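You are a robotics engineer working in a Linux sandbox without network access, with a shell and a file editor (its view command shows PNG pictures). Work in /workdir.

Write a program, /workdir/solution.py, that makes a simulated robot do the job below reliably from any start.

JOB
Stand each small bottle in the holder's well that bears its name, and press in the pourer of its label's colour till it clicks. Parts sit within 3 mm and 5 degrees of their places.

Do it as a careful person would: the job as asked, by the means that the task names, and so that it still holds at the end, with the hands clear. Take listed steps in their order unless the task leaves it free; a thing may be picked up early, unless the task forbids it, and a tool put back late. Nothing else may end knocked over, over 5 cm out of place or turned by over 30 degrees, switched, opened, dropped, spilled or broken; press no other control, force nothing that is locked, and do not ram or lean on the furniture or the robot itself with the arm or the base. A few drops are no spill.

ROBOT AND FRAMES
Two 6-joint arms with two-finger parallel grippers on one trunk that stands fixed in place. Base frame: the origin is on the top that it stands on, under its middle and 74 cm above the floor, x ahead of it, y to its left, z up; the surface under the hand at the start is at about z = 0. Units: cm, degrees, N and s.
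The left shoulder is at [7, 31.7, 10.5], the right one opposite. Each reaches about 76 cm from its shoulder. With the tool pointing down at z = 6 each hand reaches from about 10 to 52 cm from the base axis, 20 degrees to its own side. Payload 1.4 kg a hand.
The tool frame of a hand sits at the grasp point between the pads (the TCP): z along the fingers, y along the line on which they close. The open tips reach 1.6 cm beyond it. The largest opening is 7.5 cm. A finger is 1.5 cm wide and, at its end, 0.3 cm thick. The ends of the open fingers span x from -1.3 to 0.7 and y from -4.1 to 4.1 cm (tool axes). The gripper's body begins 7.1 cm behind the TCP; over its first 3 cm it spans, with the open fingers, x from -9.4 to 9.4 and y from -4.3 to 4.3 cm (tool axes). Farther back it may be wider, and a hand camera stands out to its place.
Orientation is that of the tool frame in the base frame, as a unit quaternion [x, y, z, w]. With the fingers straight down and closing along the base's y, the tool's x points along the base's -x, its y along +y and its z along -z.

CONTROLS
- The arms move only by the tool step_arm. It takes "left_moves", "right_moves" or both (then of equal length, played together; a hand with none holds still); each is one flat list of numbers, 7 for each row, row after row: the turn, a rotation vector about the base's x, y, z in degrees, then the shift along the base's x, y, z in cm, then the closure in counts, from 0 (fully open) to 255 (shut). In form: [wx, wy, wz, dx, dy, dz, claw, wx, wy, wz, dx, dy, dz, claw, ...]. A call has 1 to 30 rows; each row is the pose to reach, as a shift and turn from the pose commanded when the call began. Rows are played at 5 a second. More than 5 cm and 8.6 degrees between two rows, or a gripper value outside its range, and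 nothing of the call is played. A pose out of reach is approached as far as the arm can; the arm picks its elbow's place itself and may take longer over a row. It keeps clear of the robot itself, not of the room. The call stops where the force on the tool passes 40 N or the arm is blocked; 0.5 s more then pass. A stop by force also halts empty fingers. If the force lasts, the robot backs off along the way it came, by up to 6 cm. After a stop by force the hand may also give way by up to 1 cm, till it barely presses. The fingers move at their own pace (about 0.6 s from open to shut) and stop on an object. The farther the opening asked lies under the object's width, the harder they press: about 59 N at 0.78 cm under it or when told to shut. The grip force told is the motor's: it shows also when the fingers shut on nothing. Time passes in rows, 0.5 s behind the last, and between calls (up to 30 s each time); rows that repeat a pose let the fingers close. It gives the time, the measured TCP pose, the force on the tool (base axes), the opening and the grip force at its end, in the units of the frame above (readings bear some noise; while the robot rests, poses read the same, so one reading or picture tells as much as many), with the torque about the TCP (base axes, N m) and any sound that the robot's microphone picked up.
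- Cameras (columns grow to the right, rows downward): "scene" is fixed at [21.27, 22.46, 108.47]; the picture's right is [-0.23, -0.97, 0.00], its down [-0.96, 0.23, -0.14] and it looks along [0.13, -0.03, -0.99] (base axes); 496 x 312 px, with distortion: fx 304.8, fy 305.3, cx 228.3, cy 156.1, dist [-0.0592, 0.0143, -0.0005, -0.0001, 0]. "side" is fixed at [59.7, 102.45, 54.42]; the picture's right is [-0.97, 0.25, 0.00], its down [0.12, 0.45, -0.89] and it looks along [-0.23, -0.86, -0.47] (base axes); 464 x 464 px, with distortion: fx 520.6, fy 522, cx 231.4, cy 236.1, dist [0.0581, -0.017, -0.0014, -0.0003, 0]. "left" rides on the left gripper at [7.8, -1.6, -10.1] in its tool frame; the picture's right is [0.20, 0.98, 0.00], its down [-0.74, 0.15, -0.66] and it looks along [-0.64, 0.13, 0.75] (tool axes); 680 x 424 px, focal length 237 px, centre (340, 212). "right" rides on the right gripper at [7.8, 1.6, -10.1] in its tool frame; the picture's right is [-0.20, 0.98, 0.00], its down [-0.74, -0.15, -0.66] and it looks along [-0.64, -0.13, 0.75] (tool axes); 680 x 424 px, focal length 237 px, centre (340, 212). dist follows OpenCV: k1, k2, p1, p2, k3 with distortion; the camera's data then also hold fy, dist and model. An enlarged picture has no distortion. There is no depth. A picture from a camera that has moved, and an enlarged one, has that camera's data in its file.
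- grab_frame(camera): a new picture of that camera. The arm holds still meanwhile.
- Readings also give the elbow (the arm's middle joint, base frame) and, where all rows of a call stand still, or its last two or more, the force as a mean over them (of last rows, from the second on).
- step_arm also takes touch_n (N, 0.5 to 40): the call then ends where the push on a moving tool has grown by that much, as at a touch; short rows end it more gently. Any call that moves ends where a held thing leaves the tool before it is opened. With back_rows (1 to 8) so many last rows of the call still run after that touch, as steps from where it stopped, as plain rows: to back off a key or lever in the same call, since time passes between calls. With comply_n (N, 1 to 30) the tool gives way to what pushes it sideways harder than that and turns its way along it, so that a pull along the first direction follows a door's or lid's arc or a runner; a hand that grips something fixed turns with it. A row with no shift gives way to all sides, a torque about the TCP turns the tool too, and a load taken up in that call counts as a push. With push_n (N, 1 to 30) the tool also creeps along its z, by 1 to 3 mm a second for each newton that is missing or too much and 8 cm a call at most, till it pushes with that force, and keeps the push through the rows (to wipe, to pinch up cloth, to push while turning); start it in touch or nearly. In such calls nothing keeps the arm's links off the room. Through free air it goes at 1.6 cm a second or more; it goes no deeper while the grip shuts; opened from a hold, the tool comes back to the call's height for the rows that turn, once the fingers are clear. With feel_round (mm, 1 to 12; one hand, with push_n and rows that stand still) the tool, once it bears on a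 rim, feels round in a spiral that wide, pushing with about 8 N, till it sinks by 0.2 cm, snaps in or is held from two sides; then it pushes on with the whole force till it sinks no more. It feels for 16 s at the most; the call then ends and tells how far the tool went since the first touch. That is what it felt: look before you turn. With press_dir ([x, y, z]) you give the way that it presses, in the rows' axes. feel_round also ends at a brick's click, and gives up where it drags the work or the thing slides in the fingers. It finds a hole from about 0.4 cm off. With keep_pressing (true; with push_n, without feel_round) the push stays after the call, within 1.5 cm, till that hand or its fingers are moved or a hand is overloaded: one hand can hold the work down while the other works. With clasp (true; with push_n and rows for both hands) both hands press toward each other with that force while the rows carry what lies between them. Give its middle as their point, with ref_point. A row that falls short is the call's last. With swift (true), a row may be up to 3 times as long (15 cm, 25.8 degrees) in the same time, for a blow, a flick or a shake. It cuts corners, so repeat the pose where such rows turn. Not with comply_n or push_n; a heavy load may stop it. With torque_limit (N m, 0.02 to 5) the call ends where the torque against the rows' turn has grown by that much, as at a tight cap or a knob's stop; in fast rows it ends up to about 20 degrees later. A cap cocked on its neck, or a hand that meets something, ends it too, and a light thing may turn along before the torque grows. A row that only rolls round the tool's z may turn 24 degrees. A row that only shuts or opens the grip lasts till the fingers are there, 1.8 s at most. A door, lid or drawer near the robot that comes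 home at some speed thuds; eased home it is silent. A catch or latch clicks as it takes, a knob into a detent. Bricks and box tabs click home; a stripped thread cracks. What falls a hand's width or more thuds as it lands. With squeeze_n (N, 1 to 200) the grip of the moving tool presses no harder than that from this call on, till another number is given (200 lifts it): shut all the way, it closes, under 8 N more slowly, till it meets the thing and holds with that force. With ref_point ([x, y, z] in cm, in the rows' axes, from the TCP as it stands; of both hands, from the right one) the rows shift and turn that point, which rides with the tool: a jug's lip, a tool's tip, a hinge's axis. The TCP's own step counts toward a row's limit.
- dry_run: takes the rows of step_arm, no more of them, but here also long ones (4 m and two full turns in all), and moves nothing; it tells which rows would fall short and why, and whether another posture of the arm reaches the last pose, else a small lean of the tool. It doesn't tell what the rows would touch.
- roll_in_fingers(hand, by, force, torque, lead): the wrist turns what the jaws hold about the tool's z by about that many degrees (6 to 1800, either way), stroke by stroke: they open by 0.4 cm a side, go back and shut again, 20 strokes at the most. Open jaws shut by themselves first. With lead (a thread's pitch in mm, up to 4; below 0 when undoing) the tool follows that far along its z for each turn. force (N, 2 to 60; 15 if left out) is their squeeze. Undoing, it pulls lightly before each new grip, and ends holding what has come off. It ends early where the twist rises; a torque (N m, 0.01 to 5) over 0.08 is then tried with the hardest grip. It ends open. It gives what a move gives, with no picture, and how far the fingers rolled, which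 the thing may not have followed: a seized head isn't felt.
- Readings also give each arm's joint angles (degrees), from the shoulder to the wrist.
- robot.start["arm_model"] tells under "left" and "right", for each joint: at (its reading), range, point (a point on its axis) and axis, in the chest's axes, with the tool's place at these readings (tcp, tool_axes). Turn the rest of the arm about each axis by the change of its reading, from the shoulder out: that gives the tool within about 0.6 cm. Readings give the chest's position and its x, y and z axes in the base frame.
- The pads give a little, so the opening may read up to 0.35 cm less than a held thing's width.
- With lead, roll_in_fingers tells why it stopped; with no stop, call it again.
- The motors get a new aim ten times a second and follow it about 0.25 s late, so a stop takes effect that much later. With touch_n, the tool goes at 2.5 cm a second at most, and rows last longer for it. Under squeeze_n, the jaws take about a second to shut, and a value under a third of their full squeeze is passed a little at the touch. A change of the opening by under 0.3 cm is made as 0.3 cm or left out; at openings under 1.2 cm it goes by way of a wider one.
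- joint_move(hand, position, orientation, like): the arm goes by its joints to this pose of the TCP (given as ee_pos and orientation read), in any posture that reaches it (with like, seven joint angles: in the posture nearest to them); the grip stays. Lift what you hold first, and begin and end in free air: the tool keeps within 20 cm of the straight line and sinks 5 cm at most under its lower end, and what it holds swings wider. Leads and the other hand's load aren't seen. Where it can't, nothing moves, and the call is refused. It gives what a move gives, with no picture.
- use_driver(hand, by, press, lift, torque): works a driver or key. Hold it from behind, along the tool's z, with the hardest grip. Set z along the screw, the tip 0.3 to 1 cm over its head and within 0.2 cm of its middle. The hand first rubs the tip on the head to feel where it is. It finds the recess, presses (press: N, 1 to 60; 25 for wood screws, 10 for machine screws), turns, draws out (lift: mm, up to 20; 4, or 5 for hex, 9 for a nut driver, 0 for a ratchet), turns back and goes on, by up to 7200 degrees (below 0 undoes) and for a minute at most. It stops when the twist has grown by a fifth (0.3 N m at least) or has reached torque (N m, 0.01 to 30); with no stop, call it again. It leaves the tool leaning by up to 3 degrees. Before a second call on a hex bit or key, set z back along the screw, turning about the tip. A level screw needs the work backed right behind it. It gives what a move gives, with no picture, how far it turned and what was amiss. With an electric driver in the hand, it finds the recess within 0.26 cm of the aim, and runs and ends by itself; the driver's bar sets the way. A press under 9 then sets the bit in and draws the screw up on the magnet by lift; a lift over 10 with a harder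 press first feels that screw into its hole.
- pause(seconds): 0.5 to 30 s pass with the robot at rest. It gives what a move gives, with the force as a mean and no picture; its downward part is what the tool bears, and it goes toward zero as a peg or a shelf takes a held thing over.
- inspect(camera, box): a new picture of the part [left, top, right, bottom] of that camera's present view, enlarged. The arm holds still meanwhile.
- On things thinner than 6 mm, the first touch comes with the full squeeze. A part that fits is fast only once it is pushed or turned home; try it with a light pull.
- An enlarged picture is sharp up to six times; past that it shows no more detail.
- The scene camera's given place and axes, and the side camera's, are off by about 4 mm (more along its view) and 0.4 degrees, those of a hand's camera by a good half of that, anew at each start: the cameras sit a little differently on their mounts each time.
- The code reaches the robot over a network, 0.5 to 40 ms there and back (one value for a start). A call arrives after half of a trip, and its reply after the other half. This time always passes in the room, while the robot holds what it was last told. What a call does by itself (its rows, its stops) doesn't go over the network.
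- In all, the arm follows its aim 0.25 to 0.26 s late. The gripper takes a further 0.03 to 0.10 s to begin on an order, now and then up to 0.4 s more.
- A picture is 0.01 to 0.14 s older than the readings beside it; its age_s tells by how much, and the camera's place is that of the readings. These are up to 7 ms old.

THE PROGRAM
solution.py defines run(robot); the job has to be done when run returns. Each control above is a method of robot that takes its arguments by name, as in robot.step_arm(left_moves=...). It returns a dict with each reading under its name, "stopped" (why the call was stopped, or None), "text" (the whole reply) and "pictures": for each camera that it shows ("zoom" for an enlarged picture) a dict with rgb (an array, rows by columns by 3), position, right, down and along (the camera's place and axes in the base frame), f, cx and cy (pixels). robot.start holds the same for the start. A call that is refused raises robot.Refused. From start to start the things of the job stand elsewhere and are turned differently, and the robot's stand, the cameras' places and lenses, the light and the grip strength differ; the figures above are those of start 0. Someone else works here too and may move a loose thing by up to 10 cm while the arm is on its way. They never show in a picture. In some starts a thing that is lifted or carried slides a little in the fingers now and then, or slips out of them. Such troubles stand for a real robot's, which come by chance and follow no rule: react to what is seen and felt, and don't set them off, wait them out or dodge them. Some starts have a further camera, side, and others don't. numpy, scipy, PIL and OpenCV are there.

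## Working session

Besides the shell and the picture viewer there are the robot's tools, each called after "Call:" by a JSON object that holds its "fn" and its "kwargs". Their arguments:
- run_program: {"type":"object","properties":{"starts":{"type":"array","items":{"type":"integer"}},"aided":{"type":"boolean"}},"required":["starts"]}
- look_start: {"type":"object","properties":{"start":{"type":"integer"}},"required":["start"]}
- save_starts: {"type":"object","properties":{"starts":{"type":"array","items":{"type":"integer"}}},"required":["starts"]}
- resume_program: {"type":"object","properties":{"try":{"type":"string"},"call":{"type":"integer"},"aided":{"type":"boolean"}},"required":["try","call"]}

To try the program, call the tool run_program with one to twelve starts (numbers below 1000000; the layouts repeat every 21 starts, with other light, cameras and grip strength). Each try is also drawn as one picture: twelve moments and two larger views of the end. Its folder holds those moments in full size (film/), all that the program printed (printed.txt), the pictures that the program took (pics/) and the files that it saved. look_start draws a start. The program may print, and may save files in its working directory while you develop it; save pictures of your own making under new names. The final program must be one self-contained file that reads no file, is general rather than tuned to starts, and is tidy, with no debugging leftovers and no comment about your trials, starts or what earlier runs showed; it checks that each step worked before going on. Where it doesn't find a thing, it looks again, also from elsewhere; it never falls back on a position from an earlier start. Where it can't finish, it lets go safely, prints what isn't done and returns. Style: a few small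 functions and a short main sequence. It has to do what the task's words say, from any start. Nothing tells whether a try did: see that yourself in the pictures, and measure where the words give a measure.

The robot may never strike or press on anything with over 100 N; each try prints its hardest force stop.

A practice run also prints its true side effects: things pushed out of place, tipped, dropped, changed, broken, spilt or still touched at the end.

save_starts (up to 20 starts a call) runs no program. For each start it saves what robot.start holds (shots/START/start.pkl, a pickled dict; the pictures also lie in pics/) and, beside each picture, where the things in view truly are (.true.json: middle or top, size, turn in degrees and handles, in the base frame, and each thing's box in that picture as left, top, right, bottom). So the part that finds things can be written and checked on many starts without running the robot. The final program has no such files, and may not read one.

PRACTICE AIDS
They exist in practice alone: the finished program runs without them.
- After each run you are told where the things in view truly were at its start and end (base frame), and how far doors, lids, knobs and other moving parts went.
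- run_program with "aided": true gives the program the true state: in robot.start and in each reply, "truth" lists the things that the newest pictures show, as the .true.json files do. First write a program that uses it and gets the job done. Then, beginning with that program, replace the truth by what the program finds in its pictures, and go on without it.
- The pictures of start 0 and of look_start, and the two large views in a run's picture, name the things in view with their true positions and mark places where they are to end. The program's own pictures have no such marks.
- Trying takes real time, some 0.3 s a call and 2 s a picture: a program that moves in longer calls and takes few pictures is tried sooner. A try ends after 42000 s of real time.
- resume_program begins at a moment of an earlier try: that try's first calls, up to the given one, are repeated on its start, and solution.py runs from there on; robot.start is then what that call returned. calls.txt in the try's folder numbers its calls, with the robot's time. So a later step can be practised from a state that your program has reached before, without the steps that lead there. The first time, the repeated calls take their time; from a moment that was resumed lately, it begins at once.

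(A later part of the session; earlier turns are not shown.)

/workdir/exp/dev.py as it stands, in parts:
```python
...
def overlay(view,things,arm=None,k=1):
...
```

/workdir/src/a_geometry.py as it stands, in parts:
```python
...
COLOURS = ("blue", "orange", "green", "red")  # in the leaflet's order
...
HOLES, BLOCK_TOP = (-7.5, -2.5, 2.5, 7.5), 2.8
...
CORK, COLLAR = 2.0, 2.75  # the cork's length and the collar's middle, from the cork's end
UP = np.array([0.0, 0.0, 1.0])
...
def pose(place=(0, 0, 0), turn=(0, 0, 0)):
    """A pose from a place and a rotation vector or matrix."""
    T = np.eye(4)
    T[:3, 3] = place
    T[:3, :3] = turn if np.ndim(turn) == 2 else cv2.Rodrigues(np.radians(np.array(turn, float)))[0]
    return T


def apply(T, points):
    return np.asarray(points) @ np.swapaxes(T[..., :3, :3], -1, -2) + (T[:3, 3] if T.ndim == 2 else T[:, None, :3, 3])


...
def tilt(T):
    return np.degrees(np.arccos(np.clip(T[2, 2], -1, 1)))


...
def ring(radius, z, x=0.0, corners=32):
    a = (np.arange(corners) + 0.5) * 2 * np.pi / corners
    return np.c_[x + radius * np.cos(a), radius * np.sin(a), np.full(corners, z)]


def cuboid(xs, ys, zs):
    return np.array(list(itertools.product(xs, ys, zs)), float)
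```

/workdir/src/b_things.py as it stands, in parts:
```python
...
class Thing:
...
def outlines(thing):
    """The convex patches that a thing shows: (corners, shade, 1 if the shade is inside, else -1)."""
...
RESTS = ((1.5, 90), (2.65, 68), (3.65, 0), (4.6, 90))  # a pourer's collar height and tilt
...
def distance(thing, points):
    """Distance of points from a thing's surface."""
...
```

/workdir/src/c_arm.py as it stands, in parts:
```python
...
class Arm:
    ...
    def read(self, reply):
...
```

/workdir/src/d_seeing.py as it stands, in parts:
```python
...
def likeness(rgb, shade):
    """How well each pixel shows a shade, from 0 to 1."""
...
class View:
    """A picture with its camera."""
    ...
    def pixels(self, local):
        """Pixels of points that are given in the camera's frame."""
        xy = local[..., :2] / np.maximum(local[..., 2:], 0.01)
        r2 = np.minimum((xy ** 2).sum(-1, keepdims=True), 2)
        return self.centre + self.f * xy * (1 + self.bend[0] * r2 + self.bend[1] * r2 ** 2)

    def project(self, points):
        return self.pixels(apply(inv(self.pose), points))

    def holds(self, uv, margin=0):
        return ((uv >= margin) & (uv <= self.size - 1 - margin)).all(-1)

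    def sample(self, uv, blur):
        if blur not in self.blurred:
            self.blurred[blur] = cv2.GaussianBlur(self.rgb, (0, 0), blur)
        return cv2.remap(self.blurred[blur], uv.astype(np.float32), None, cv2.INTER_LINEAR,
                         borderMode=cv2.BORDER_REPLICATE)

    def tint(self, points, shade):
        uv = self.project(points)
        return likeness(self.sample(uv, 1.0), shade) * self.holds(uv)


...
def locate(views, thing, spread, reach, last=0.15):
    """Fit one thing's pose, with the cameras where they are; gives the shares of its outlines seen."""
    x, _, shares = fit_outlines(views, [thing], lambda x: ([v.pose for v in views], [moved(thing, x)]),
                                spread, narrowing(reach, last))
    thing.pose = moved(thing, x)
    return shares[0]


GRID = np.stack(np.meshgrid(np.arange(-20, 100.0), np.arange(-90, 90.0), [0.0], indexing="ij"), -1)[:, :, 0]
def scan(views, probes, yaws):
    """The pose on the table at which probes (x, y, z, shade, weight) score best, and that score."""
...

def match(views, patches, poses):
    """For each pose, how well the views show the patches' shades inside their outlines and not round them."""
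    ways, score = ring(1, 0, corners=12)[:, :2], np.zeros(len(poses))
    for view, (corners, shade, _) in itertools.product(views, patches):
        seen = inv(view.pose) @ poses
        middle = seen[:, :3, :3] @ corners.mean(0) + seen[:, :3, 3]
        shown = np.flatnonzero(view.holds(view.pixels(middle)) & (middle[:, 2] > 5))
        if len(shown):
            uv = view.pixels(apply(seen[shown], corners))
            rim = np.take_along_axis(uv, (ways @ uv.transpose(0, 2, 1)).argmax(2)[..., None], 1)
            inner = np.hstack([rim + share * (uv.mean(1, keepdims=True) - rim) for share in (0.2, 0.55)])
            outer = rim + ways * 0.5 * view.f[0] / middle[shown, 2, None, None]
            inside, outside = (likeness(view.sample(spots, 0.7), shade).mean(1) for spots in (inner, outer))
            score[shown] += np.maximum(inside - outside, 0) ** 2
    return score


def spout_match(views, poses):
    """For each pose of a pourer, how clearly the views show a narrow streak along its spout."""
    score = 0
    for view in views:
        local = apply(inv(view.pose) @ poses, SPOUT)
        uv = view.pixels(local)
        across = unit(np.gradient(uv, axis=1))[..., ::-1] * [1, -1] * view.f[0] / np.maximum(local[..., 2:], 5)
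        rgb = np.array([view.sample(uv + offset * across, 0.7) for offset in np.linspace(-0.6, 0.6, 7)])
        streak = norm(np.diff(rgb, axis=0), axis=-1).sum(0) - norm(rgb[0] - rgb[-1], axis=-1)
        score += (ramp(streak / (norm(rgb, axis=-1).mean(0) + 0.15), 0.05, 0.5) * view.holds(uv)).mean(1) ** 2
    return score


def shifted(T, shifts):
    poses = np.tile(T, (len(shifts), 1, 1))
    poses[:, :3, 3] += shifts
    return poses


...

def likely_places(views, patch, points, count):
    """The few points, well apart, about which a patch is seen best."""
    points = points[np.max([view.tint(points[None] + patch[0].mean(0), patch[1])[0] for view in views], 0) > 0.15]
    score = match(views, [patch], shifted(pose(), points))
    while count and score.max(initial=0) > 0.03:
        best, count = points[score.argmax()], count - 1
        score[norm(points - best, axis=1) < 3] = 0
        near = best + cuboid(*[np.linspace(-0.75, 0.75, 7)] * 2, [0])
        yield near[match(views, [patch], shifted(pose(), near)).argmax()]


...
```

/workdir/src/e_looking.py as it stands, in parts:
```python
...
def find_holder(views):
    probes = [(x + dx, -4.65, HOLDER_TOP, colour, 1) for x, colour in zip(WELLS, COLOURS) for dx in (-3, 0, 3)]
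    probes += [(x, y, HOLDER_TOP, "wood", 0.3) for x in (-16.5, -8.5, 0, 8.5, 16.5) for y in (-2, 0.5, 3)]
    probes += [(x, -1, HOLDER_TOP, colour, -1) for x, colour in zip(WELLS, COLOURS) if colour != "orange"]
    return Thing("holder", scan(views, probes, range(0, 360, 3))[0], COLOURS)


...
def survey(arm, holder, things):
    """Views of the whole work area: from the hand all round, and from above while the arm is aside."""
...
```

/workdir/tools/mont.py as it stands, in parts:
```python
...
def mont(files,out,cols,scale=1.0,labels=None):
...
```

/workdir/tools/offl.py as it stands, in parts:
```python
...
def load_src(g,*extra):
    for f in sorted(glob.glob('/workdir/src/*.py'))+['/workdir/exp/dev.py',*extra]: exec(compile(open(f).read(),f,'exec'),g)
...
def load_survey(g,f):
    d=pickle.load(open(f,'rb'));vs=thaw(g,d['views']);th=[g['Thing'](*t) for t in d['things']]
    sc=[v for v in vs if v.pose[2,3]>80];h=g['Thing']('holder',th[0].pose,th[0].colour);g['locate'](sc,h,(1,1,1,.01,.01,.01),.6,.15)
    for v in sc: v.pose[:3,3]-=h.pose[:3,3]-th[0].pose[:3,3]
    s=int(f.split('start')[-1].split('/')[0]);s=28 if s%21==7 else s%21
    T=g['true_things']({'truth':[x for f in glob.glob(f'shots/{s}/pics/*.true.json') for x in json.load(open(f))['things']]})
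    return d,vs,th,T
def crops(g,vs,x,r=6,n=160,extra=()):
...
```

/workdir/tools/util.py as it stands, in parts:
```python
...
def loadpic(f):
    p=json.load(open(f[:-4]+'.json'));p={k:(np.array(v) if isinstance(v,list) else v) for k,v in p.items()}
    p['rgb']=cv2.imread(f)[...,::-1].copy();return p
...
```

Call:
{"fn": "run_program", "kwargs": {"starts": [23,24,28,29,30,31,33,34,35,38,39,40]}}

```text
start 23: the program ran to its end; ended at 54 s after 38 calls; force stops 0; side effects: none; picture: runs/009_start23/film.png
truly, at the start (base frame, cm): spiced rum bottle middle [66.3, 28.5, 5.9], turned 54.0 degrees; peach syrup bottle middle [63.2, 41.3, 5.9], turned -58.0 degrees; basil syrup bottle middle [42.4, 5.1, 5.9], turned 121.0 degrees; cacao syrup bottle middle [26.9, 36.2, 5.9], turned 122.0 degrees; blue pourer middle [20.2, 21.8, 1.5], turned 86.0 degrees; orange pourer middle [38.4, 41.3, 1.5], turned -124.0 degrees; green pourer middle [23.7, 12.4, 1.5], turned 103.0 degrees; red pourer middle [29.7, -4.7, 1.5], turned -144.0 degrees; pourer block middle [31.1, 25.5, 1.4], turned -135.0 degrees; leaflet middle [63.2, 0.0, 13.3], turned -138.0 degrees
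truly, at the end (base frame, cm): spiced rum bottle middle [66.3, 28.5, 5.9], turned 54.0 degrees; peach syrup bottle middle [63.2, 41.3, 5.9], turned -58.0 degrees; basil syrup bottle middle [42.4, 5.1, 5.9], turned 121.0 degrees; cacao syrup bottle middle [26.9, 36.2, 5.9], turned 122.0 degrees; blue pourer middle [20.2, 21.8, 1.5], turned 86.0 degrees; orange pourer middle [38.4, 41.3, 1.5], turned -124.0 degrees; green pourer middle [23.7, 12.4, 1.5], turned 103.0 degrees; red pourer middle [29.7, -4.7, 1.5], turned -144.0 degrees; pourer block middle [31.1, 25.5, 1.4], turned -135.0 degrees; leaflet middle [63.2, 0.0, 13.3], turned -138.0 degrees
holder 13.0 [39.96 15.77  1.01]
left 11 [ 0.01  0.13 -0.07  0.86  1.37  1.06]

start 24: the program ran to its end; ended at 50 s after 34 calls; force stops 0; side effects: none; picture: runs/009_start24/film.png
truly, at the start (base frame, cm): spiced rum bottle middle [8.9, 11.7, 5.9], turned -47.0 degrees; peach syrup bottle middle [28.6, 13.6, 5.9], turned 59.0 degrees; basil syrup bottle middle [33.1, -31.5, 5.9], turned 52.0 degrees; cacao syrup bottle middle [41.0, -0.1, 5.9], turned -60.0 degrees; blue pourer middle [44.8, -12.8, 1.5], turned 3.0 degrees; orange pourer middle [14.6, -6.2, 1.5], turned 110.0 degrees; green pourer middle [47.3, -27.5, 1.5], turned -37.0 degrees; red pourer middle [16.0, -25.0, 1.5], turned 122.0 degrees; pourer block middle [21.7, -15.4, 1.4], turned -46.0 degrees; leaflet middle [56.7, 9.9, 13.3], turned -53.0 degrees
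truly, at the end (base frame, cm): spiced rum bottle middle [8.9, 11.7, 5.9], turned -47.0 degrees; peach syrup bottle middle [28.6, 13.6, 5.9], turned 59.0 degrees; basil syrup bottle middle [33.1, -31.5, 5.9], turned 52.0 degrees; cacao syrup bottle middle [41.0, -0.1, 5.9], turned -60.0 degrees; blue pourer middle [44.8, -12.8, 1.5], turned 3.0 degrees; orange pourer middle [14.6, -6.2, 1.5], turned 110.0 degrees; green pourer middle [47.3, -27.5, 1.5], turned -37.0 degrees; red pourer middle [16.0, -25.0, 1.5], turned 122.0 degrees; pourer block middle [21.7, -15.4, 1.4], turned -46.0 degrees; leaflet middle [56.7, 9.9, 13.3], turned -53.0 degrees
holder 13.7 [34.02 -9.28  1.15]
right 8 [-0.71  0.42 -0.9   2.64  2.03 -0.62]

start 28: the program ran to its end; ended at 50 s after 34 calls; force stops 0; side effects: none; picture: runs/009_start28/film.png
truly, at the start (base frame, cm): spiced rum bottle middle [12.1, 15.8, 5.9], turned -7.0 degrees; peach syrup bottle middle [29.0, 10.7, 5.9], turned 53.0 degrees; basil syrup bottle middle [55.6, -39.1, 5.9], turned -149.0 degrees; cacao syrup bottle middle [52.4, -12.1, 5.9], turned 31.0 degrees; blue pourer middle [41.7, -30.6, 1.5], turned -84.0 degrees; orange pourer middle [28.9, -17.0, 1.5], turned -146.0 degrees; green pourer middle [33.7, 0.0, 1.5], turned -175.0 degrees; red pourer middle [19.8, -28.9, 1.5], turned -117.0 degrees; pourer block middle [24.0, -18.4, 1.4], turned -45.0 degrees; leaflet middle [50.0, 13.3, 13.3], turned -44.0 degrees
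truly, at the end (base frame, cm): spiced rum bottle middle [12.1, 15.8, 5.9], turned -7.0 degrees; peach syrup bottle middle [29.0, 10.7, 5.9], turned 53.0 degrees; basil syrup bottle middle [55.6, -39.1, 5.9], turned -149.0 degrees; cacao syrup bottle middle [52.4, -12.1, 5.9], turned 31.0 degrees; blue pourer middle [41.7, -30.6, 1.5], turned -84.0 degrees; orange pourer middle [28.9, -17.0, 1.5], turned -146.0 degrees; green pourer middle [33.7, 0.0, 1.5], turned -175.0 degrees; red pourer middle [19.8, -28.9, 1.5], turned -117.0 degrees; pourer block middle [24.0, -18.4, 1.4], turned -45.0 degrees; leaflet middle [50.0, 13.3, 13.3], turned -44.0 degrees
holder 14.8 [32.7  -9.88  0.19]
right 8 [-0.62  0.91 -1.77  0.37 -0.56  1.64]

start 29: the program ran to its end; ended at 32 s after 18 calls; force stops 0; side effects: none; picture: runs/009_start29/film.png
truly, at the start (base frame, cm): spiced rum bottle middle [28.6, 9.2, 5.9], turned -154.0 degrees; peach syrup bottle middle [14.0, -7.0, 5.9], turned 62.0 degrees; basil syrup bottle middle [50.7, -20.7, 5.9], turned -147.0 degrees; cacao syrup bottle middle [59.1, -33.0, 5.9], turned -139.0 degrees; blue pourer middle [13.2, -21.7, 1.5], turned -129.0 degrees; orange pourer middle [42.6, -17.0, 1.5], turned -161.0 degrees; green pourer middle [16.2, -40.1, 1.5], turned -139.0 degrees; red pourer middle [31.6, -6.7, 1.5], turned 10.0 degrees; pourer block middle [27.6, -29.0, 1.4], turned -45.0 degrees; leaflet middle [61.8, -4.0, 13.3], turned -56.0 degrees
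truly, at the end (base frame, cm): spiced rum bottle middle [28.6, 9.2, 5.9], turned -154.0 degrees; peach syrup bottle middle [14.0, -7.0, 5.9], turned 62.0 degrees; basil syrup bottle middle [50.7, -20.7, 5.9], turned -147.0 degrees; cacao syrup bottle middle [59.1, -33.0, 5.9], turned -139.0 degrees; blue pourer middle [13.2, -21.7, 1.5], turned -129.0 degrees; orange pourer middle [42.6, -17.0, 1.5], turned -161.0 degrees; green pourer middle [16.2, -40.1, 1.5], turned -139.0 degrees; red pourer middle [31.6, -6.7, 1.5], turned 10.0 degrees; pourer block middle [27.6, -29.0, 1.4], turned -45.0 degrees; leaflet middle [61.8, -4.0, 13.3], turned -56.0 degrees
holder 7.3 [ 35.56 -20.76   0.74]
right 1 [  0.42 -15.25   5.95  -1.95   4.23  -4.78]

start 30: the program ran to its end; ended at 50 s after 34 calls; force stops 0; side effects: none; picture: runs/009_start30/film.png
truly, at the start (base frame, cm): spiced rum bottle middle [10.3, -11.0, 5.9], turned -21.0 degrees; peach syrup bottle middle [10.7, 4.5, 5.9], turned 133.0 degrees; basil syrup bottle middle [29.3, -51.9, 5.9], turned -134.0 degrees; cacao syrup bottle middle [49.4, -20.6, 5.9], turned 121.0 degrees; blue pourer middle [48.8, -39.3, 1.5], turned -24.0 degrees; orange pourer middle [25.1, 2.7, 1.5], turned -127.0 degrees; green pourer middle [36.8, -7.4, 1.5], turned 35.0 degrees; red pourer middle [17.9, -36.9, 1.5], turned 163.0 degrees; pourer block middle [24.0, -25.5, 1.4], turned -45.0 degrees; leaflet middle [58.2, -8.3, 13.3], turned -45.0 degrees
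truly, at the end (base frame, cm): spiced rum bottle middle [10.3, -11.0, 5.9], turned -21.0 degrees; peach syrup bottle middle [10.7, 4.5, 5.9], turned 133.0 degrees; basil syrup bottle middle [29.3, -51.9, 5.9], turned -134.0 degrees; cacao syrup bottle middle [49.4, -20.6, 5.9], turned 121.0 degrees; blue pourer middle [48.8, -39.3, 1.5], turned -24.0 degrees; orange pourer middle [25.1, 2.7, 1.5], turned -127.0 degrees; green pourer middle [36.8, -7.4, 1.5], turned 35.0 degrees; red pourer middle [17.9, -36.9, 1.5], turned 163.0 degrees; pourer block middle [24.0, -25.5, 1.4], turned -45.0 degrees; leaflet middle [58.2, -8.3, 13.3], turned -45.0 degrees
holder 14.7 [ 32.24 -16.55  -0.64]
right 11 [ 0.47  0.99 -1.7   1.74 -0.87  4.33]

start 31: the program ran to its end; ended at 52 s after 36 calls; force stops 0; side effects: none; picture: runs/009_start31/film.png
truly, at the start (base frame, cm): spiced rum bottle middle [20.4, 13.8, 5.9], turned -57.0 degrees; peach syrup bottle middle [15.6, -20.8, 5.9], turned -127.0 degrees; basil syrup bottle middle [63.1, -20.7, 5.9], turned -149.0 degrees; cacao syrup bottle middle [54.0, -17.4, 5.9], turned -35.0 degrees; blue pourer middle [39.2, -16.1, 5.0], turned 89.0 degrees; orange pourer middle [32.7, 0.5, 1.5], turned -163.0 degrees; green pourer middle [25.8, -13.3, 1.5], turned 38.0 degrees; red pourer middle [43.7, -37.9, 1.5], turned 125.0 degrees; pourer block middle [27.6, -21.9, 1.4], turned -45.0 degrees; leaflet middle [58.5, 7.6, 13.3], turned -47.0 degrees
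truly, at the end (base frame, cm): spiced rum bottle middle [20.4, 13.8, 5.9], turned -57.0 degrees; peach syrup bottle middle [15.6, -20.8, 5.9], turned -127.0 degrees; basil syrup bottle middle [63.1, -20.7, 5.9], turned -149.0 degrees; cacao syrup bottle middle [54.0, -17.4, 5.9], turned -35.0 degrees; blue pourer middle [39.2, -16.1, 5.0], turned 89.0 degrees; orange pourer middle [32.7, 0.5, 1.5], turned -163.0 degrees; green pourer middle [25.8, -13.3, 1.5], turned 39.0 degrees; red pourer middle [43.7, -37.9, 1.5], turned 125.0 degrees; pourer block middle [27.6, -21.9, 1.4], turned -45.0 degrees; leaflet middle [58.5, 7.6, 13.3], turned -47.0 degrees
holder 14.7 [ 35.98 -13.48   0.73]
right 11 [-0.46  0.5  -0.92  0.42 -0.77  3.38]

start 33: the program ran to its end; ended at 50 s after 34 calls; force stops 0; side effects: none; picture: runs/009_start33/film.png
truly, at the start (base frame, cm): spiced rum bottle middle [11.8, 3.4, 5.9], turned 132.0 degrees; peach syrup bottle middle [27.0, 14.9, 5.9], turned 109.0 degrees; basil syrup bottle middle [33.6, 5.8, 5.9], turned 129.0 degrees; cacao syrup bottle middle [33.0, -31.6, 5.9], turned -174.0 degrees; blue pourer middle [35.6, -12.0, 5.0], turned 163.0 degrees; orange pourer middle [48.2, -16.2, 1.5], turned 31.0 degrees; green pourer middle [49.7, -30.3, 1.5], turned 130.0 degrees; red pourer middle [11.1, -7.5, 1.5], turned 128.0 degrees; pourer block middle [24.0, -18.4, 1.4], turned -45.0 degrees; leaflet middle [57.5, 6.5, 13.3], turned -54.0 degrees
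truly, at the end (base frame, cm): spiced rum bottle middle [11.8, 3.4, 5.9], turned 132.0 degrees; peach syrup bottle middle [27.0, 14.9, 5.9], turned 109.0 degrees; basil syrup bottle middle [33.6, 5.8, 5.9], turned 129.0 degrees; cacao syrup bottle middle [33.0, -31.6, 5.9], turned -174.0 degrees; blue pourer middle [35.6, -12.0, 5.0], turned 163.0 degrees; orange pourer middle [48.2, -16.2, 1.5], turned 31.0 degrees; green pourer middle [49.7, -30.3, 1.5], turned 130.0 degrees; red pourer middle [11.1, -7.5, 1.5], turned 128.0 degrees; pourer block middle [24.0, -18.4, 1.4], turned -45.0 degrees; leaflet middle [57.5, 6.5, 13.3], turned -54.0 degrees
holder 14.8 [33.77 -9.61 -0.49]
right 8 [-0.99  0.66 -1.28  2.29  0.64  0.33]

start 34: the program ran to its end; ended at 46 s after 30 calls; force stops 0; side effects: none; picture: runs/009_start34/film.png
truly, at the start (base frame, cm): spiced rum bottle middle [15.4, 10.7, 5.9], turned -142.0 degrees; peach syrup bottle middle [33.9, -1.6, 5.9], turned -90.0 degrees; basil syrup bottle middle [57.7, -32.3, 5.9], turned 91.0 degrees; cacao syrup bottle middle [16.7, -36.7, 5.9], turned 74.0 degrees; blue pourer middle [42.5, -13.0, 1.5], turned -101.0 degrees; orange pourer middle [14.5, -9.6, 1.5], turned 44.0 degrees; green pourer middle [34.6, -38.8, 1.5], turned -170.0 degrees; red pourer middle [25.0, 8.9, 1.5], turned -47.0 degrees; pourer block middle [20.5, -21.9, 1.4], turned -45.0 degrees; leaflet middle [54.3, 3.9, 13.3], turned -47.0 degrees
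truly, at the end (base frame, cm): spiced rum bottle middle [15.4, 10.7, 5.9], turned -142.0 degrees; peach syrup bottle middle [33.9, -1.6, 5.9], turned -90.0 degrees; basil syrup bottle middle [57.7, -32.3, 5.9], turned 91.0 degrees; cacao syrup bottle middle [16.7, -36.7, 5.9], turned 74.0 degrees; blue pourer middle [42.5, -13.0, 1.5], turned -101.0 degrees; orange pourer middle [14.5, -9.6, 1.5], turned 44.0 degrees; green pourer middle [34.6, -38.8, 1.5], turned -170.0 degrees; red pourer middle [25.0, 8.9, 1.5], turned -47.0 degrees; pourer block middle [20.5, -21.9, 1.4], turned -45.0 degrees; leaflet middle [54.3, 3.9, 13.3], turned -47.0 degrees
holder 10.9 [ 30.64 -12.96  -0.21]
right 8 [ 0.16  0.77 -2.04  2.54 -3.05  0.64]

start 35: the program ran to its end; ended at 54 s after 38 calls; force stops 0; side effects: none; picture: runs/009_start35/film.png
truly, at the start (base frame, cm): spiced rum bottle middle [17.6, 4.6, 5.9], turned 28.0 degrees; peach syrup bottle middle [20.6, -8.7, 5.9], turned 40.0 degrees; basil syrup bottle middle [24.4, -38.6, 5.9], turned 151.0 degrees; cacao syrup bottle middle [60.3, -46.9, 5.9], turned -70.0 degrees; blue pourer middle [39.0, -1.7, 1.5], turned 41.0 degrees; orange pourer middle [36.6, -24.9, 1.5], turned -146.0 degrees; green pourer middle [60.7, -30.1, 1.5], turned 141.0 degrees; red pourer middle [48.2, -12.6, 1.5], turned 62.0 degrees; pourer block middle [31.1, -25.5, 1.4], turned -45.0 degrees; leaflet middle [53.5, 6.8, 13.3], turned -52.0 degrees
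truly, at the end (base frame, cm): spiced rum bottle middle [17.6, 4.6, 5.9], turned 28.0 degrees; peach syrup bottle middle [20.6, -8.7, 5.9], turned 40.0 degrees; basil syrup bottle middle [24.4, -38.6, 5.9], turned 151.0 degrees; cacao syrup bottle middle [60.3, -46.9, 5.9], turned -70.0 degrees; blue pourer middle [39.0, -1.7, 1.5], turned 41.0 degrees; orange pourer middle [36.6, -24.9, 1.5], turned -146.0 degrees; green pourer middle [60.7, -30.1, 1.5], turned 141.0 degrees; red pourer middle [48.2, -12.6, 1.5], turned 62.0 degrees; pourer block middle [31.1, -25.5, 1.4], turned -45.0 degrees; leaflet middle [53.5, 6.8, 13.3], turned -52.0 degrees
holder 15.5 [ 40.38 -15.71  -0.06]
right 11 [-0.79 -0.24  0.06  2.07  0.82 -2.74]

start 38: the program ran to its end; ended at 53 s after 36 calls; force stops 0; side effects: none; picture: runs/009_start38/film.png
truly, at the start (base frame, cm): spiced rum bottle middle [20.0, -1.3, 5.9], turned 82.0 degrees; peach syrup bottle middle [18.3, -35.2, 5.9], turned 109.0 degrees; basil syrup bottle middle [49.2, -16.6, 5.9], turned 60.0 degrees; cacao syrup bottle middle [57.2, -40.7, 5.9], turned 60.0 degrees; blue pourer middle [38.6, -47.7, 1.5], turned -151.0 degrees; orange pourer middle [39.6, -22.5, 5.0], turned -79.0 degrees; green pourer middle [34.7, -6.8, 1.5], turned 153.0 degrees; red pourer middle [33.1, -17.2, 5.0], turned 163.0 degrees; leaflet middle [63.2, -2.8, 13.3], turned -49.0 degrees; pourer block middle [27.6, -29.0, 1.4], turned -45.0 degrees
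truly, at the end (base frame, cm): spiced rum bottle middle [20.0, -1.3, 5.9], turned 82.0 degrees; peach syrup bottle middle [18.3, -35.2, 5.9], turned 109.0 degrees; basil syrup bottle middle [49.2, -16.6, 5.9], turned 60.0 degrees; cacao syrup bottle middle [57.2, -40.7, 5.9], turned 60.0 degrees; blue pourer middle [38.6, -47.7, 1.5], turned -151.0 degrees; orange pourer middle [39.6, -22.5, 5.0], turned -79.0 degrees; green pourer middle [34.7, -6.8, 1.5], turned 153.0 degrees; red pourer middle [33.1, -17.2, 5.0], turned 163.0 degrees; pourer block middle [27.6, -29.0, 1.4], turned -45.0 degrees; leaflet middle [63.2, -2.8, 13.3], turned -49.0 degrees
holder 14.4 [ 37.08 -20.24   0.63]
right 11 [-0.61  0.45 -0.63  0.23  0.29 -5.72]

start 39: the program ran to its end; ended at 54 s after 38 calls; force stops 0; side effects: none; picture: runs/009_start39/film.png
truly, at the start (base frame, cm): spiced rum bottle middle [72.9, 29.0, 5.9], turned -26.0 degrees; peach syrup bottle middle [45.9, 37.1, 5.9], turned -69.0 degrees; basil syrup bottle middle [24.4, -4.6, 5.9], turned -151.0 degrees; cacao syrup bottle middle [16.0, 2.0, 5.9], turned -17.0 degrees; blue pourer middle [48.1, 8.3, 1.5], turned -170.0 degrees; orange pourer middle [28.5, 37.0, 1.5], turned 160.0 degrees; green pourer middle [28.1, 15.6, 1.5], turned 109.0 degrees; red pourer middle [38.4, 0.7, 1.5], turned -177.0 degrees; pourer block middle [31.1, 25.5, 1.4], turned -135.0 degrees; leaflet middle [60.2, -2.4, 13.3], turned -134.0 degrees
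truly, at the end (base frame, cm): spiced rum bottle middle [72.9, 29.0, 5.9], turned -26.0 degrees; peach syrup bottle middle [45.9, 37.1, 5.9], turned -69.0 degrees; basil syrup bottle middle [24.4, -4.6, 5.9], turned -151.0 degrees; cacao syrup bottle middle [16.0, 2.0, 5.9], turned -17.0 degrees; blue pourer middle [48.1, 8.3, 1.5], turned -170.0 degrees; orange pourer middle [28.5, 37.0, 1.5], turned 160.0 degrees; green pourer middle [28.1, 15.6, 1.5], turned 109.0 degrees; red pourer middle [38.4, 0.7, 1.5], turned -177.0 degrees; pourer block middle [31.1, 25.5, 1.4], turned -135.0 degrees; leaflet middle [60.2, -2.4, 13.3], turned -134.0 degrees
holder 15.0 [40.04 17.36  0.27]
left 11 [ 0.89 -0.16  0.12 -1.11 -1.33 -0.32]

start 40: the program ran to its end; ended at 54 s after 38 calls; force stops 0; side effects: none; picture: runs/009_start40/film.png
truly, at the start (base frame, cm): spiced rum bottle middle [28.0, 12.0, 5.9], turned 135.0 degrees; peach syrup bottle middle [35.3, 3.8, 5.9], turned 42.0 degrees; basil syrup bottle middle [40.1, -4.6, 5.9], turned -82.0 degrees; cacao syrup bottle middle [70.0, -15.4, 5.9], turned 144.0 degrees; blue pourer middle [52.2, -54.4, 1.5], turned 24.0 degrees; orange pourer middle [39.4, -49.8, 1.5], turned -112.0 degrees; green pourer middle [21.7, 3.7, 1.5], turned 112.0 degrees; red pourer middle [16.8, -17.5, 1.5], turned -68.0 degrees; pourer block middle [31.1, -25.5, 1.4], turned -45.0 degrees; leaflet middle [53.4, 11.6, 13.3], turned -37.0 degrees
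truly, at the end (base frame, cm): spiced rum bottle middle [28.0, 12.0, 5.9], turned 135.0 degrees; peach syrup bottle middle [35.3, 3.8, 5.9], turned 42.0 degrees; basil syrup bottle middle [40.1, -4.6, 5.9], turned -82.0 degrees; cacao syrup bottle middle [70.0, -15.4, 5.9], turned 144.0 degrees; blue pourer middle [52.2, -54.4, 1.5], turned 24.0 degrees; orange pourer middle [39.4, -49.8, 1.5], turned -112.0 degrees; green pourer middle [21.7, 3.7, 1.5], turned 112.0 degrees; red pourer middle [16.8, -17.5, 1.5], turned -68.0 degrees; pourer block middle [31.1, -25.5, 1.4], turned -45.0 degrees; leaflet middle [53.4, 11.6, 13.3], turned -37.0 degrees
holder 15.5 [ 39.35 -16.38   0.44]
right 11 [-1.06 -0.04  0.48  1.7   0.48 -0.14]
```

```bash
cd /workdir; ls runs/009_start29/pics | grep png | tr '\n' ' '; python3 - <<'E'
from tools.offl import *
load_src(globals())
fs=sorted(glob.glob('runs/009_start29/pics/*.png'))
d=pickle.load(open('runs/009_start29/survey.pkl','rb'));th=[Thing(*t) for t in d['things']]
print(th[0].pose,th[1].pose)
sel=[f for f in fs if not '/000' in f and ('scene' in f or 'zoom' in f)][-3:]+[f for f in fs if not '/000' in f and 'right' in f][:3]
mont([overlay(View(loadpic(f)),th[:2]) for f in sel],'v/a.png',3,0.75,labels=[f[-14:] for f in sel])
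E
```

```text
000_left.png 000_right.png 000_scene.png 000_side.png 006_scene.png 008_zoom.png 009_zoom.png 012_right.png 014_right.png 017_right.png 019_right.png 022_right.png [[ -0.71  -0.71  -0.    35.56]
 [  0.71  -0.71  -0.   -20.76]
 [ -0.    -0.     1.     0.  ]
 [  0.     0.     0.     1.  ]] [[-0.29 -0.96 -0.   65.82]
 [ 0.96 -0.29 -0.   -3.97]
 [-0.   -0.    1.   -0.01]
 [ 0.    0.    0.    1.  ]]
```

View /workdir/v/a.png

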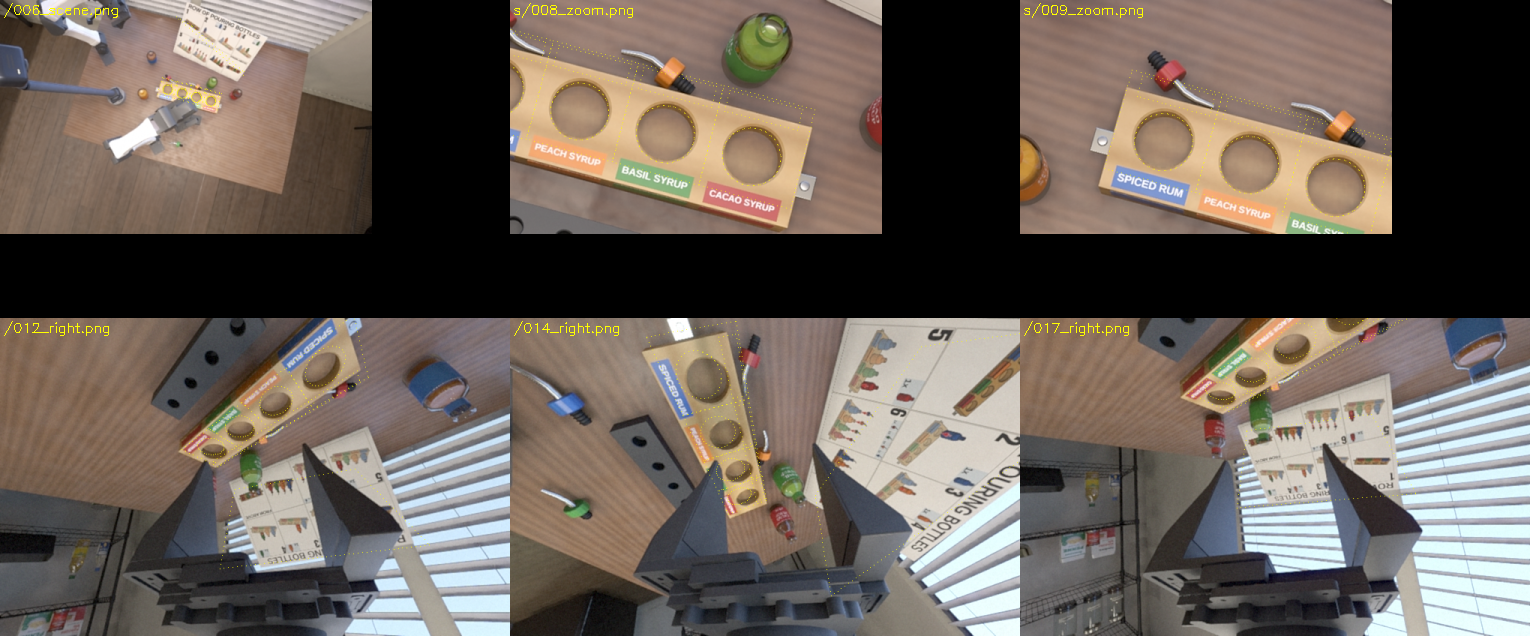

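```bash
cd /workdir; rm runs/009_start29/survey.pkl; python3 - <<'E'
s=open('src/d_seeing.py').read()
a=s.index('def match(');b=s.index('def spout_match')
s=s[:a]+'''def match(views, corners, shade, poses, lid=None):
    """For each pose, how well the views show a patch's shade inside its outline, but for a lid, and not round it."""
    ways, score = ring(1, 0, corners=12)[:, :2], np.zeros(len(poses))
    for view in views:
        seen = inv(view.pose) @ poses
        middle = apply(seen, [corners.mean(0)])[:, 0]
        shown = np.flatnonzero(view.holds(view.pixels(middle)) & (middle[:, 2] > 5))
        if len(shown):
            uv = view.pixels(apply(seen[shown], corners))
            rim = np.take_along_axis(uv, (ways @ uv.transpose(0, 2, 1)).argmax(2)[..., None], 1)
            inner = np.hstack([rim + share * (uv.mean(1, keepdims=True) - rim) for share in (0.15, 0.35, 0.6)])
            outer = rim + ways * 0.5 * view.f[0] / middle[shown, 2, None, None]
            bare = np.ones(inner.shape[:2])
            if lid is not None:
                bare = (inner @ ways.T > (view.pixels(apply(seen[shown], lid)) @ ways.T).max(1)[:, None]).any(2)
            inside = (likeness(view.sample(inner, 0.7), shade) * bare).sum(1) / np.maximum(bare.sum(1), 12)
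            score[shown] += np.maximum(inside - likeness(view.sample(outer, 0.7), shade).mean(1), 0) ** 2
    return score


'''+s[b:]
a=s.index('def likely_places(')
s=s[:a]+'''def likely_places(views, corners, shade, points, count, lid=None):
    """The few points, well apart, about which a patch is seen best."""
    if len(points):
        points = points[np.max([view.tint(points[None] + corners.mean(0), shade)[0] for view in views], 0) > 0.15]
    score = match(views, corners, shade, shifted(pose(), points), lid)
    while count and score.max(initial=0) > 0.05:
        best, count = points[score.argmax()], count - 1
        score[norm(points - best, axis=1) < 3] = 0
        near = best + cuboid(*[np.linspace(-0.75, 0.75, 7)] * 2, [0])
        yield near[match(views, corners, shade, shifted(pose(), near), lid).argmax()]


def spot_bottle(views, colour, places):
    """The bottle of this colour that the views show best at one of the places, and how sure that is."""
    found = [(None, 0)]
    label, lid = (patch[0][::2] for patch in outlines(Thing("bottle", pose(), colour))[:2])
    for place in likely_places(views, label, colour, places, 3, lid):
        bottle = Thing("bottle", pose(place), colour)
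        shares = locate(views, bottle, (1, 1, 0.01, 0.01, 0.01, 0.01), 1, 0.3)
        found.append((bottle, (shares[:, 0] ** 2 + shares[:, 0] * shares[:, 2]).sum()))
    return max(found, key=lambda pair: pair[1])


def spot_pourer(views, colour, places, others):
    """The same for a pourer, in any of the ways in which it can rest among the others."""
    found = [(None, 0)]
    collar, cork = (patch[0][::3] for patch in outlines(Thing("pourer", pose(), colour)))
    ball = np.r_[ring(1.3, 0, corners=8), ring(0.9, 0.9, corners=8), ring(0.9, -0.9, corners=8)]
    for height, lean in RESTS:
        points = places + height * UP
        room = np.min([distance(other, points) for other in others], 0)
        points = points[(room > 0.3) & (room < (np.inf if height < 2 else 3))]
        for point in likely_places(views, ball, colour, points, 2):
            poses = np.array([pose(point, yaw * UP) @ pose(turn=(0, lean, 0)) @ pose(-COLLAR * UP, spin * UP)
                              for yaw in range(0, 360, 12 if lean else 360) for spin in range(0, 360, 60)])
            score = match(views, collar, colour, poses) + match(views, cork, "dark", poses)
            pourer = Thing("pourer", poses[(score + 0.5 * spout_match(views, poses)).argmax()], colour)
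            shares = locate(views, pourer, (0.5, 0.5, 0.1, 1, 1, 6), 0.6, 0.2)
            filled = [match([view], collar, colour, pourer.pose[None])[0] for view in views]
            found.append((pourer, shares[:, 0] ** 2 @ filled))
    return max(found, key=lambda pair: pair[1])


def spot_block(views, places):
    """The same for the black block with its row of holes."""
    found = [(None, 0)]
    corners, shade, _ = outlines(Thing("block", pose()))[0]
    places = places[np.max([view.tint(places[None] + BLOCK_TOP * UP, shade)[0] for view in views], 0) > 0.3][::3]
    tried = [shifted(pose(turn=yaw * UP), places) for yaw in range(0, 180, 10)]
    scores = [match(views, corners, shade, poses) for poses in tried]
    for poses, score in sorted(zip(tried, scores), key=lambda pair: -pair[1].max(initial=0))[:4 if len(places) else 0]:
        block = Thing("block", poses[score.argmax()])
        found.append((block, (locate(views, block, (2, 2, 0.01, 0.01, 0.01, 8), 1.5, 0.3)[:, 0] ** 2).sum()))
    return max(found, key=lambda pair: pair[1])


'''
open('src/d_seeing.py','w').write(s)
s=open('src/e_looking.py').read()
s=s.replace("scan(views, probes, range(0, 360, 3))","scan(views, probes, range(-180, 1, 3))")
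open('src/e_looking.py','w').write(s)
E
cat > exp/t6.py <<'E'
from tools.offl import *
load_src(globals())
from multiprocessing import Pool
cv2.setNumThreads(1)
def one(f):
    rows=[]
    d,vs,th,T=load_survey(globals(),f)
    places=GRID[norm(GRID-d['base'][:3,3],axis=-1)<80];t0=time.time();out=[];xs=[]
    for kind,c in [('block',None)]+[(k,c) for k in ('bottle','pourer') for c in COLOURS]:
            fn=lambda p:spot_bottle(vs,c,p) if kind=='bottle' else spot_pourer(vs,c,p,th) if c else spot_block(vs,p)
            x,sure=fn(places);y,s2=fn(places[norm(places[:,:2]-x.pose[:2,3],axis=1)>7])
            xs.append((x,sure,s2,apply(x.pose,(0,0,dict(bottle=5.9,pourer=4,block=1.4)[kind]))-T[kind,c]['centre']));th.append(x)
    off=np.median([e for *_,e in xs],0)
    for x,sure,s2,e in xs:
        bad=norm(e-off)>.7 or abs(tilt(x.pose)-T[x.kind,x.colour]['tilt'])>8
        out.append(f"{x.kind[0]}{(x.colour or 'k')[0]} {norm(e-off):.1f} {sure:.1f}/{s2:.1f}"+' BAD'*int(bad))
        if bad: cs=crops(globals(),vs,x,6 if x.colour else 14)[:9];rows+=cs+[cs[0]*0]*(9-len(cs))
    return f[14:-11]+' '+'|'.join(out)+f' {time.time()-t0:.0f}s',rows
res=[]
for f in sorted(glob.glob('runs/*/survey.pkl')): res.append(one(f));print(res[-1][0],flush=True)
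rows=sum([r for _,r in res],[])
if rows: mont(rows[:63],'v/a.png',9)
E
python3 - < exp/t6.py
```

```text
0 bk 0.1 6.4/0.4|bb 0.0 3.6/0.3|bo 0.1 6.1/1.0|bg 0.1 2.8/0.2|br 0.0 4.6/0.1|pb 0.2 4.1/0.3|po 0.0 1.8/0.2|pg 0.1 4.1/0.6|pr 0.1 2.4/0.4 12s
1 bk 0.0 5.3/0.3|bb 0.1 3.6/0.2|bo 0.1 5.3/0.3|bg 0.1 6.5/0.2|br 0.1 4.7/0.2|pb 0.1 3.4/0.2|po 0.1 2.2/0.2|pg 0.1 3.2/0.3|pr 0.1 4.2/0.4 13s
16 bk 0.0 3.2/0.2|bb 0.1 3.0/0.2|bo 0.0 3.5/0.3|bg 0.0 5.5/0.2|br 0.0 4.1/0.2|pb 0.1 4.6/0.7|po 0.1 3.0/0.1|pg 0.1 4.4/0.7|pr 0.1 3.9/0.4 13s
6 bk 0.0 3.8/0.1|bb 0.0 2.8/0.1|bo 0.1 3.8/0.9|bg 0.0 4.6/0.2|br 0.1 3.7/0.1|pb 0.1 3.4/0.8|po 0.1 2.2/0.1|pg 0.2 2.5/0.3|pr 0.1 3.4/0.3 14s
23 bk 0.0 5.5/0.1|bb 0.1 3.3/0.3|bo 0.1 2.9/0.9|bg 0.2 7.2/0.2|br 0.0 4.0/0.2|pb 0.1 3.8/0.3|po 0.1 4.0/0.1|pg 0.1 4.1/0.4|pr 0.2 2.8/0.1 15s
24 bk 1.9 1.2/0.3 BAD|bb 0.2 1.6/0.1|bo 0.2 4.7/0.1|bg 0.0 3.3/0.1|br 0.1 4.6/0.2|pb 0.1 1.5/0.1|po 0.2 3.2/0.6|pg 0.1 2.8/0.3|pr 0.1 1.8/0.4 10s
28 bk 1.0 0.5/0.1 BAD|bb 0.2 3.0/0.2|bo 0.2 4.2/0.2|bg 0.2 4.3/0.3|br 0.2 4.8/0.1|pb 0.1 3.0/0.1|po 0.1 1.6/0.6|pg 0.1 2.0/0.1|pr 0.1 2.2/0.8 10s
30 bk 0.1 5.7/0.4|bb 0.2 1.0/0.1|bo 0.0 4.8/0.7|bg 2.5 0.3/0.3 BAD|br 0.1 5.1/0.2|pb 0.1 3.5/0.1|po 0.1 2.8/0.1|pg 0.1 6.5/0.1|pr 0.1 2.1/0.2 14s
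31 bk 1.8 0.3/0.1 BAD|bb 0.1 5.0/0.3|bo 0.0 5.0/0.3|bg 0.1 3.6/0.3|br 0.1 5.2/0.2|pb 0.4 3.3/0.2|po 0.1 1.1/0.1|pg 3.0 1.7/0.4 BAD|pr 0.1 4.9/0.4 14s
33 bk 0.1 4.4/0.2|bb 0.0 2.0/0.2|bo 0.1 3.8/0.5|bg 0.1 4.7/0.1|br 0.1 2.6/0.1|pb 0.1 3.0/0.3|po 21.3 0.1/0.1 BAD|pg 0.1 2.2/0.8|pr 0.1 2.1/0.2 11s
34 bk 34.2 0.3/0.2 BAD|bb 0.3 2.7/0.1|bo 0.1 6.0/0.2|bg 0.4 3.7/0.2|br 0.3 0.7/0.1|pb 0.1 2.6/0.3|po 0.1 2.4/0.1|pg 0.2 2.5/0.2|pr 0.1 2.5/0.1 10s
35 bk 0.1 4.0/0.4|bb 0.0 2.0/0.2|bo 0.1 7.5/0.2|bg 0.1 4.1/0.3|br 0.1 4.2/0.2|pb 0.1 3.6/0.1|po 0.1 1.5/0.4|pg 0.1 2.5/0.1|pr 0.2 3.2/0.2 13s
38 bk 0.0 4.8/0.3|bb 0.1 2.2/0.2|bo 0.1 3.8/0.3|bg 0.1 7.3/0.2|br 0.0 3.3/0.2|pb 0.1 4.8/0.1|po 0.0 2.3/0.2|pg 0.1 2.6/0.7|pr 0.1 2.1/0.2 13s
39 bk 0.0 5.3/0.5|bb 0.1 4.6/0.2|bo 0.1 6.2/0.2|bg 0.1 4.9/0.4|br 0.0 3.9/0.4|pb 0.1 4.6/0.2|po 0.1 4.3/0.3|pg 0.1 3.8/0.5|pr 0.1 3.5/0.5 13s
40 bk 0.1 3.5/0.4|bb 0.2 4.1/0.2|bo 0.1 6.1/0.4|bg 0.1 6.1/0.3|br 0.3 3.1/0.2|pb 0.3 3.8/0.4|po 0.2 3.7/0.5|pg 0.0 3.1/0.4|pr 0.1 3.4/0.1 14s
```

View /workdir/v/a.png

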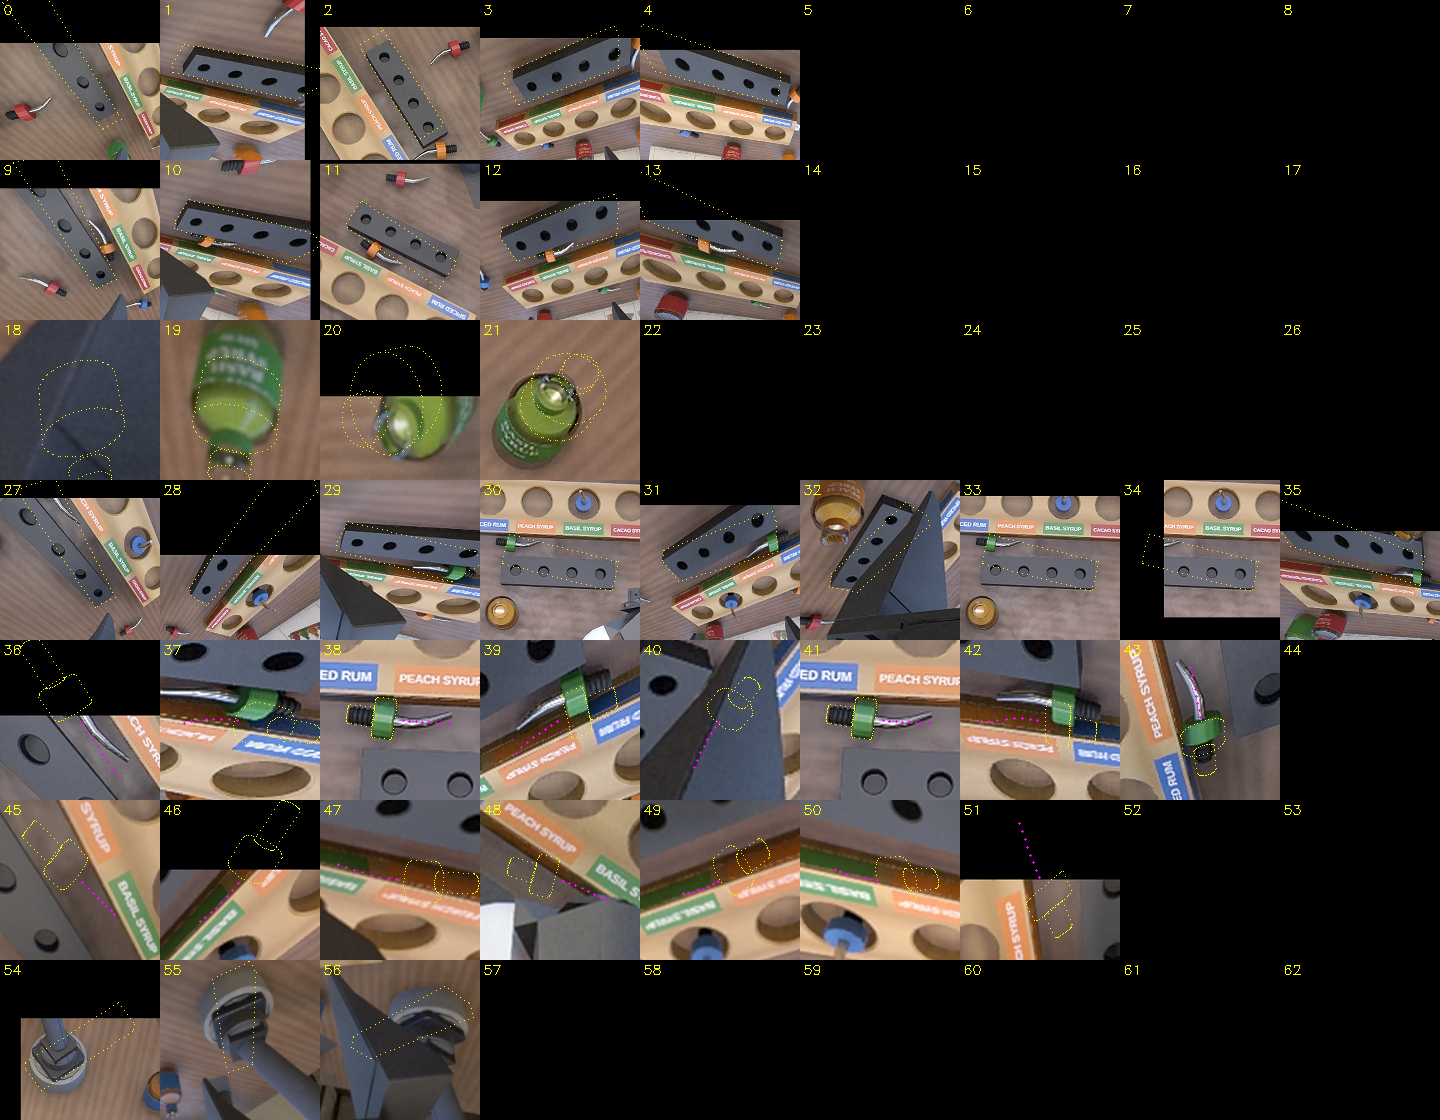

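```bash
cd /workdir; cat > exp/t7.py <<'E'
from tools.offl import *
load_src(globals())
for f in sorted(glob.glob('runs/*/survey.pkl')):
    d,vs,th,T=load_survey(globals(),f)
    K=T['block',None];B=pose([*K['centre'][:2],0],K['yaw']*UP)
    top=apply(B,cuboid((-5,0,5),(-1,0,1),[2.8]));n=np.sign(B[:3,1]@(B[:3,3]-th[0].pose[:3,3]))
    tab=apply(B,cuboid((-9,-5,0,5,9),(n*5,n*7),[0]));wood=apply(th[0].pose,cuboid((-16.5,-8.5,0,8.5,16.5),(-2.5,2.5),[3.4]))
    o=[]
    for scene in (1,0):
        for X in (top,tab,wood):
            c=np.concatenate([v.sample(v.project(X)[None],1.0)[0][v.holds(v.project(X))] for v in vs if (v.pose[2,3]>80)==scene]+[np.zeros((0,3))])
            c=np.median(c,0) if len(c) else np.ones(3);o.append(f"{c.max():.2f},{(c[0]-c[2])/(c[0]+c[2]):+.2f}")
    print(f[14:-11],'scene blk/tab/wood',*o[:3],' hand',*o[3:])
E
python3 - < exp/t7.py
```

```text
0 scene blk/tab/wood 0.36,+0.03 0.50,+0.20 0.79,+0.27  hand 0.25,-0.01 0.44,+0.26 0.68,+0.28
1 scene blk/tab/wood 0.34,-0.03 0.51,+0.14 0.72,+0.26  hand 0.29,-0.08 0.47,+0.21 0.75,+0.26
16 scene blk/tab/wood 0.30,-0.06 0.43,+0.12 0.64,+0.24  hand 0.26,-0.07 0.45,+0.24 0.70,+0.25
6 scene blk/tab/wood 0.37,+0.02 0.60,+0.17 0.80,+0.29  hand 0.35,-0.11 0.57,+0.18 0.88,+0.21
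23 scene blk/tab/wood 0.32,+0.05 0.49,+0.23 0.77,+0.29  hand 0.29,-0.12 0.37,+0.18 0.68,+0.23
24 scene blk/tab/wood 0.29,+0.01 0.45,+0.19 0.72,+0.26  hand 0.31,-0.12 0.44,+0.18 0.72,+0.22
28 scene blk/tab/wood 0.31,-0.02 0.46,+0.15 0.72,+0.23  hand 0.30,-0.13 0.39,+0.15 0.68,+0.22
30 scene blk/tab/wood 0.31,+0.04 0.54,+0.20 0.75,+0.31  hand 0.25,-0.05 0.41,+0.22 0.70,+0.26
31 scene blk/tab/wood 0.36,-0.07 0.48,+0.09 0.72,+0.22  hand 0.30,-0.14 0.38,+0.15 0.67,+0.20
33 scene blk/tab/wood 0.33,+0.01 0.62,+0.02 0.59,+0.26  hand 0.27,-0.03 0.43,+0.23 0.72,+0.27
34 scene blk/tab/wood 0.32,+0.05 0.44,+0.20 0.73,+0.30  hand 0.24,-0.03 0.37,+0.24 0.65,+0.27
35 scene blk/tab/wood 0.26,-0.03 0.39,+0.15 0.59,+0.29  hand 0.31,-0.08 0.48,+0.21 0.76,+0.24
38 scene blk/tab/wood 0.39,-0.03 0.57,+0.15 0.83,+0.26  hand 0.33,-0.07 0.52,+0.19 0.80,+0.23
39 scene blk/tab/wood 0.36,+0.01 0.59,+0.18 0.83,+0.28  hand 0.29,-0.10 0.40,+0.22 0.70,+0.24
40 scene blk/tab/wood 0.30,-0.04 0.46,+0.15 0.70,+0.26  hand 0.30,-0.10 0.42,+0.22 0.73,+0.23
```

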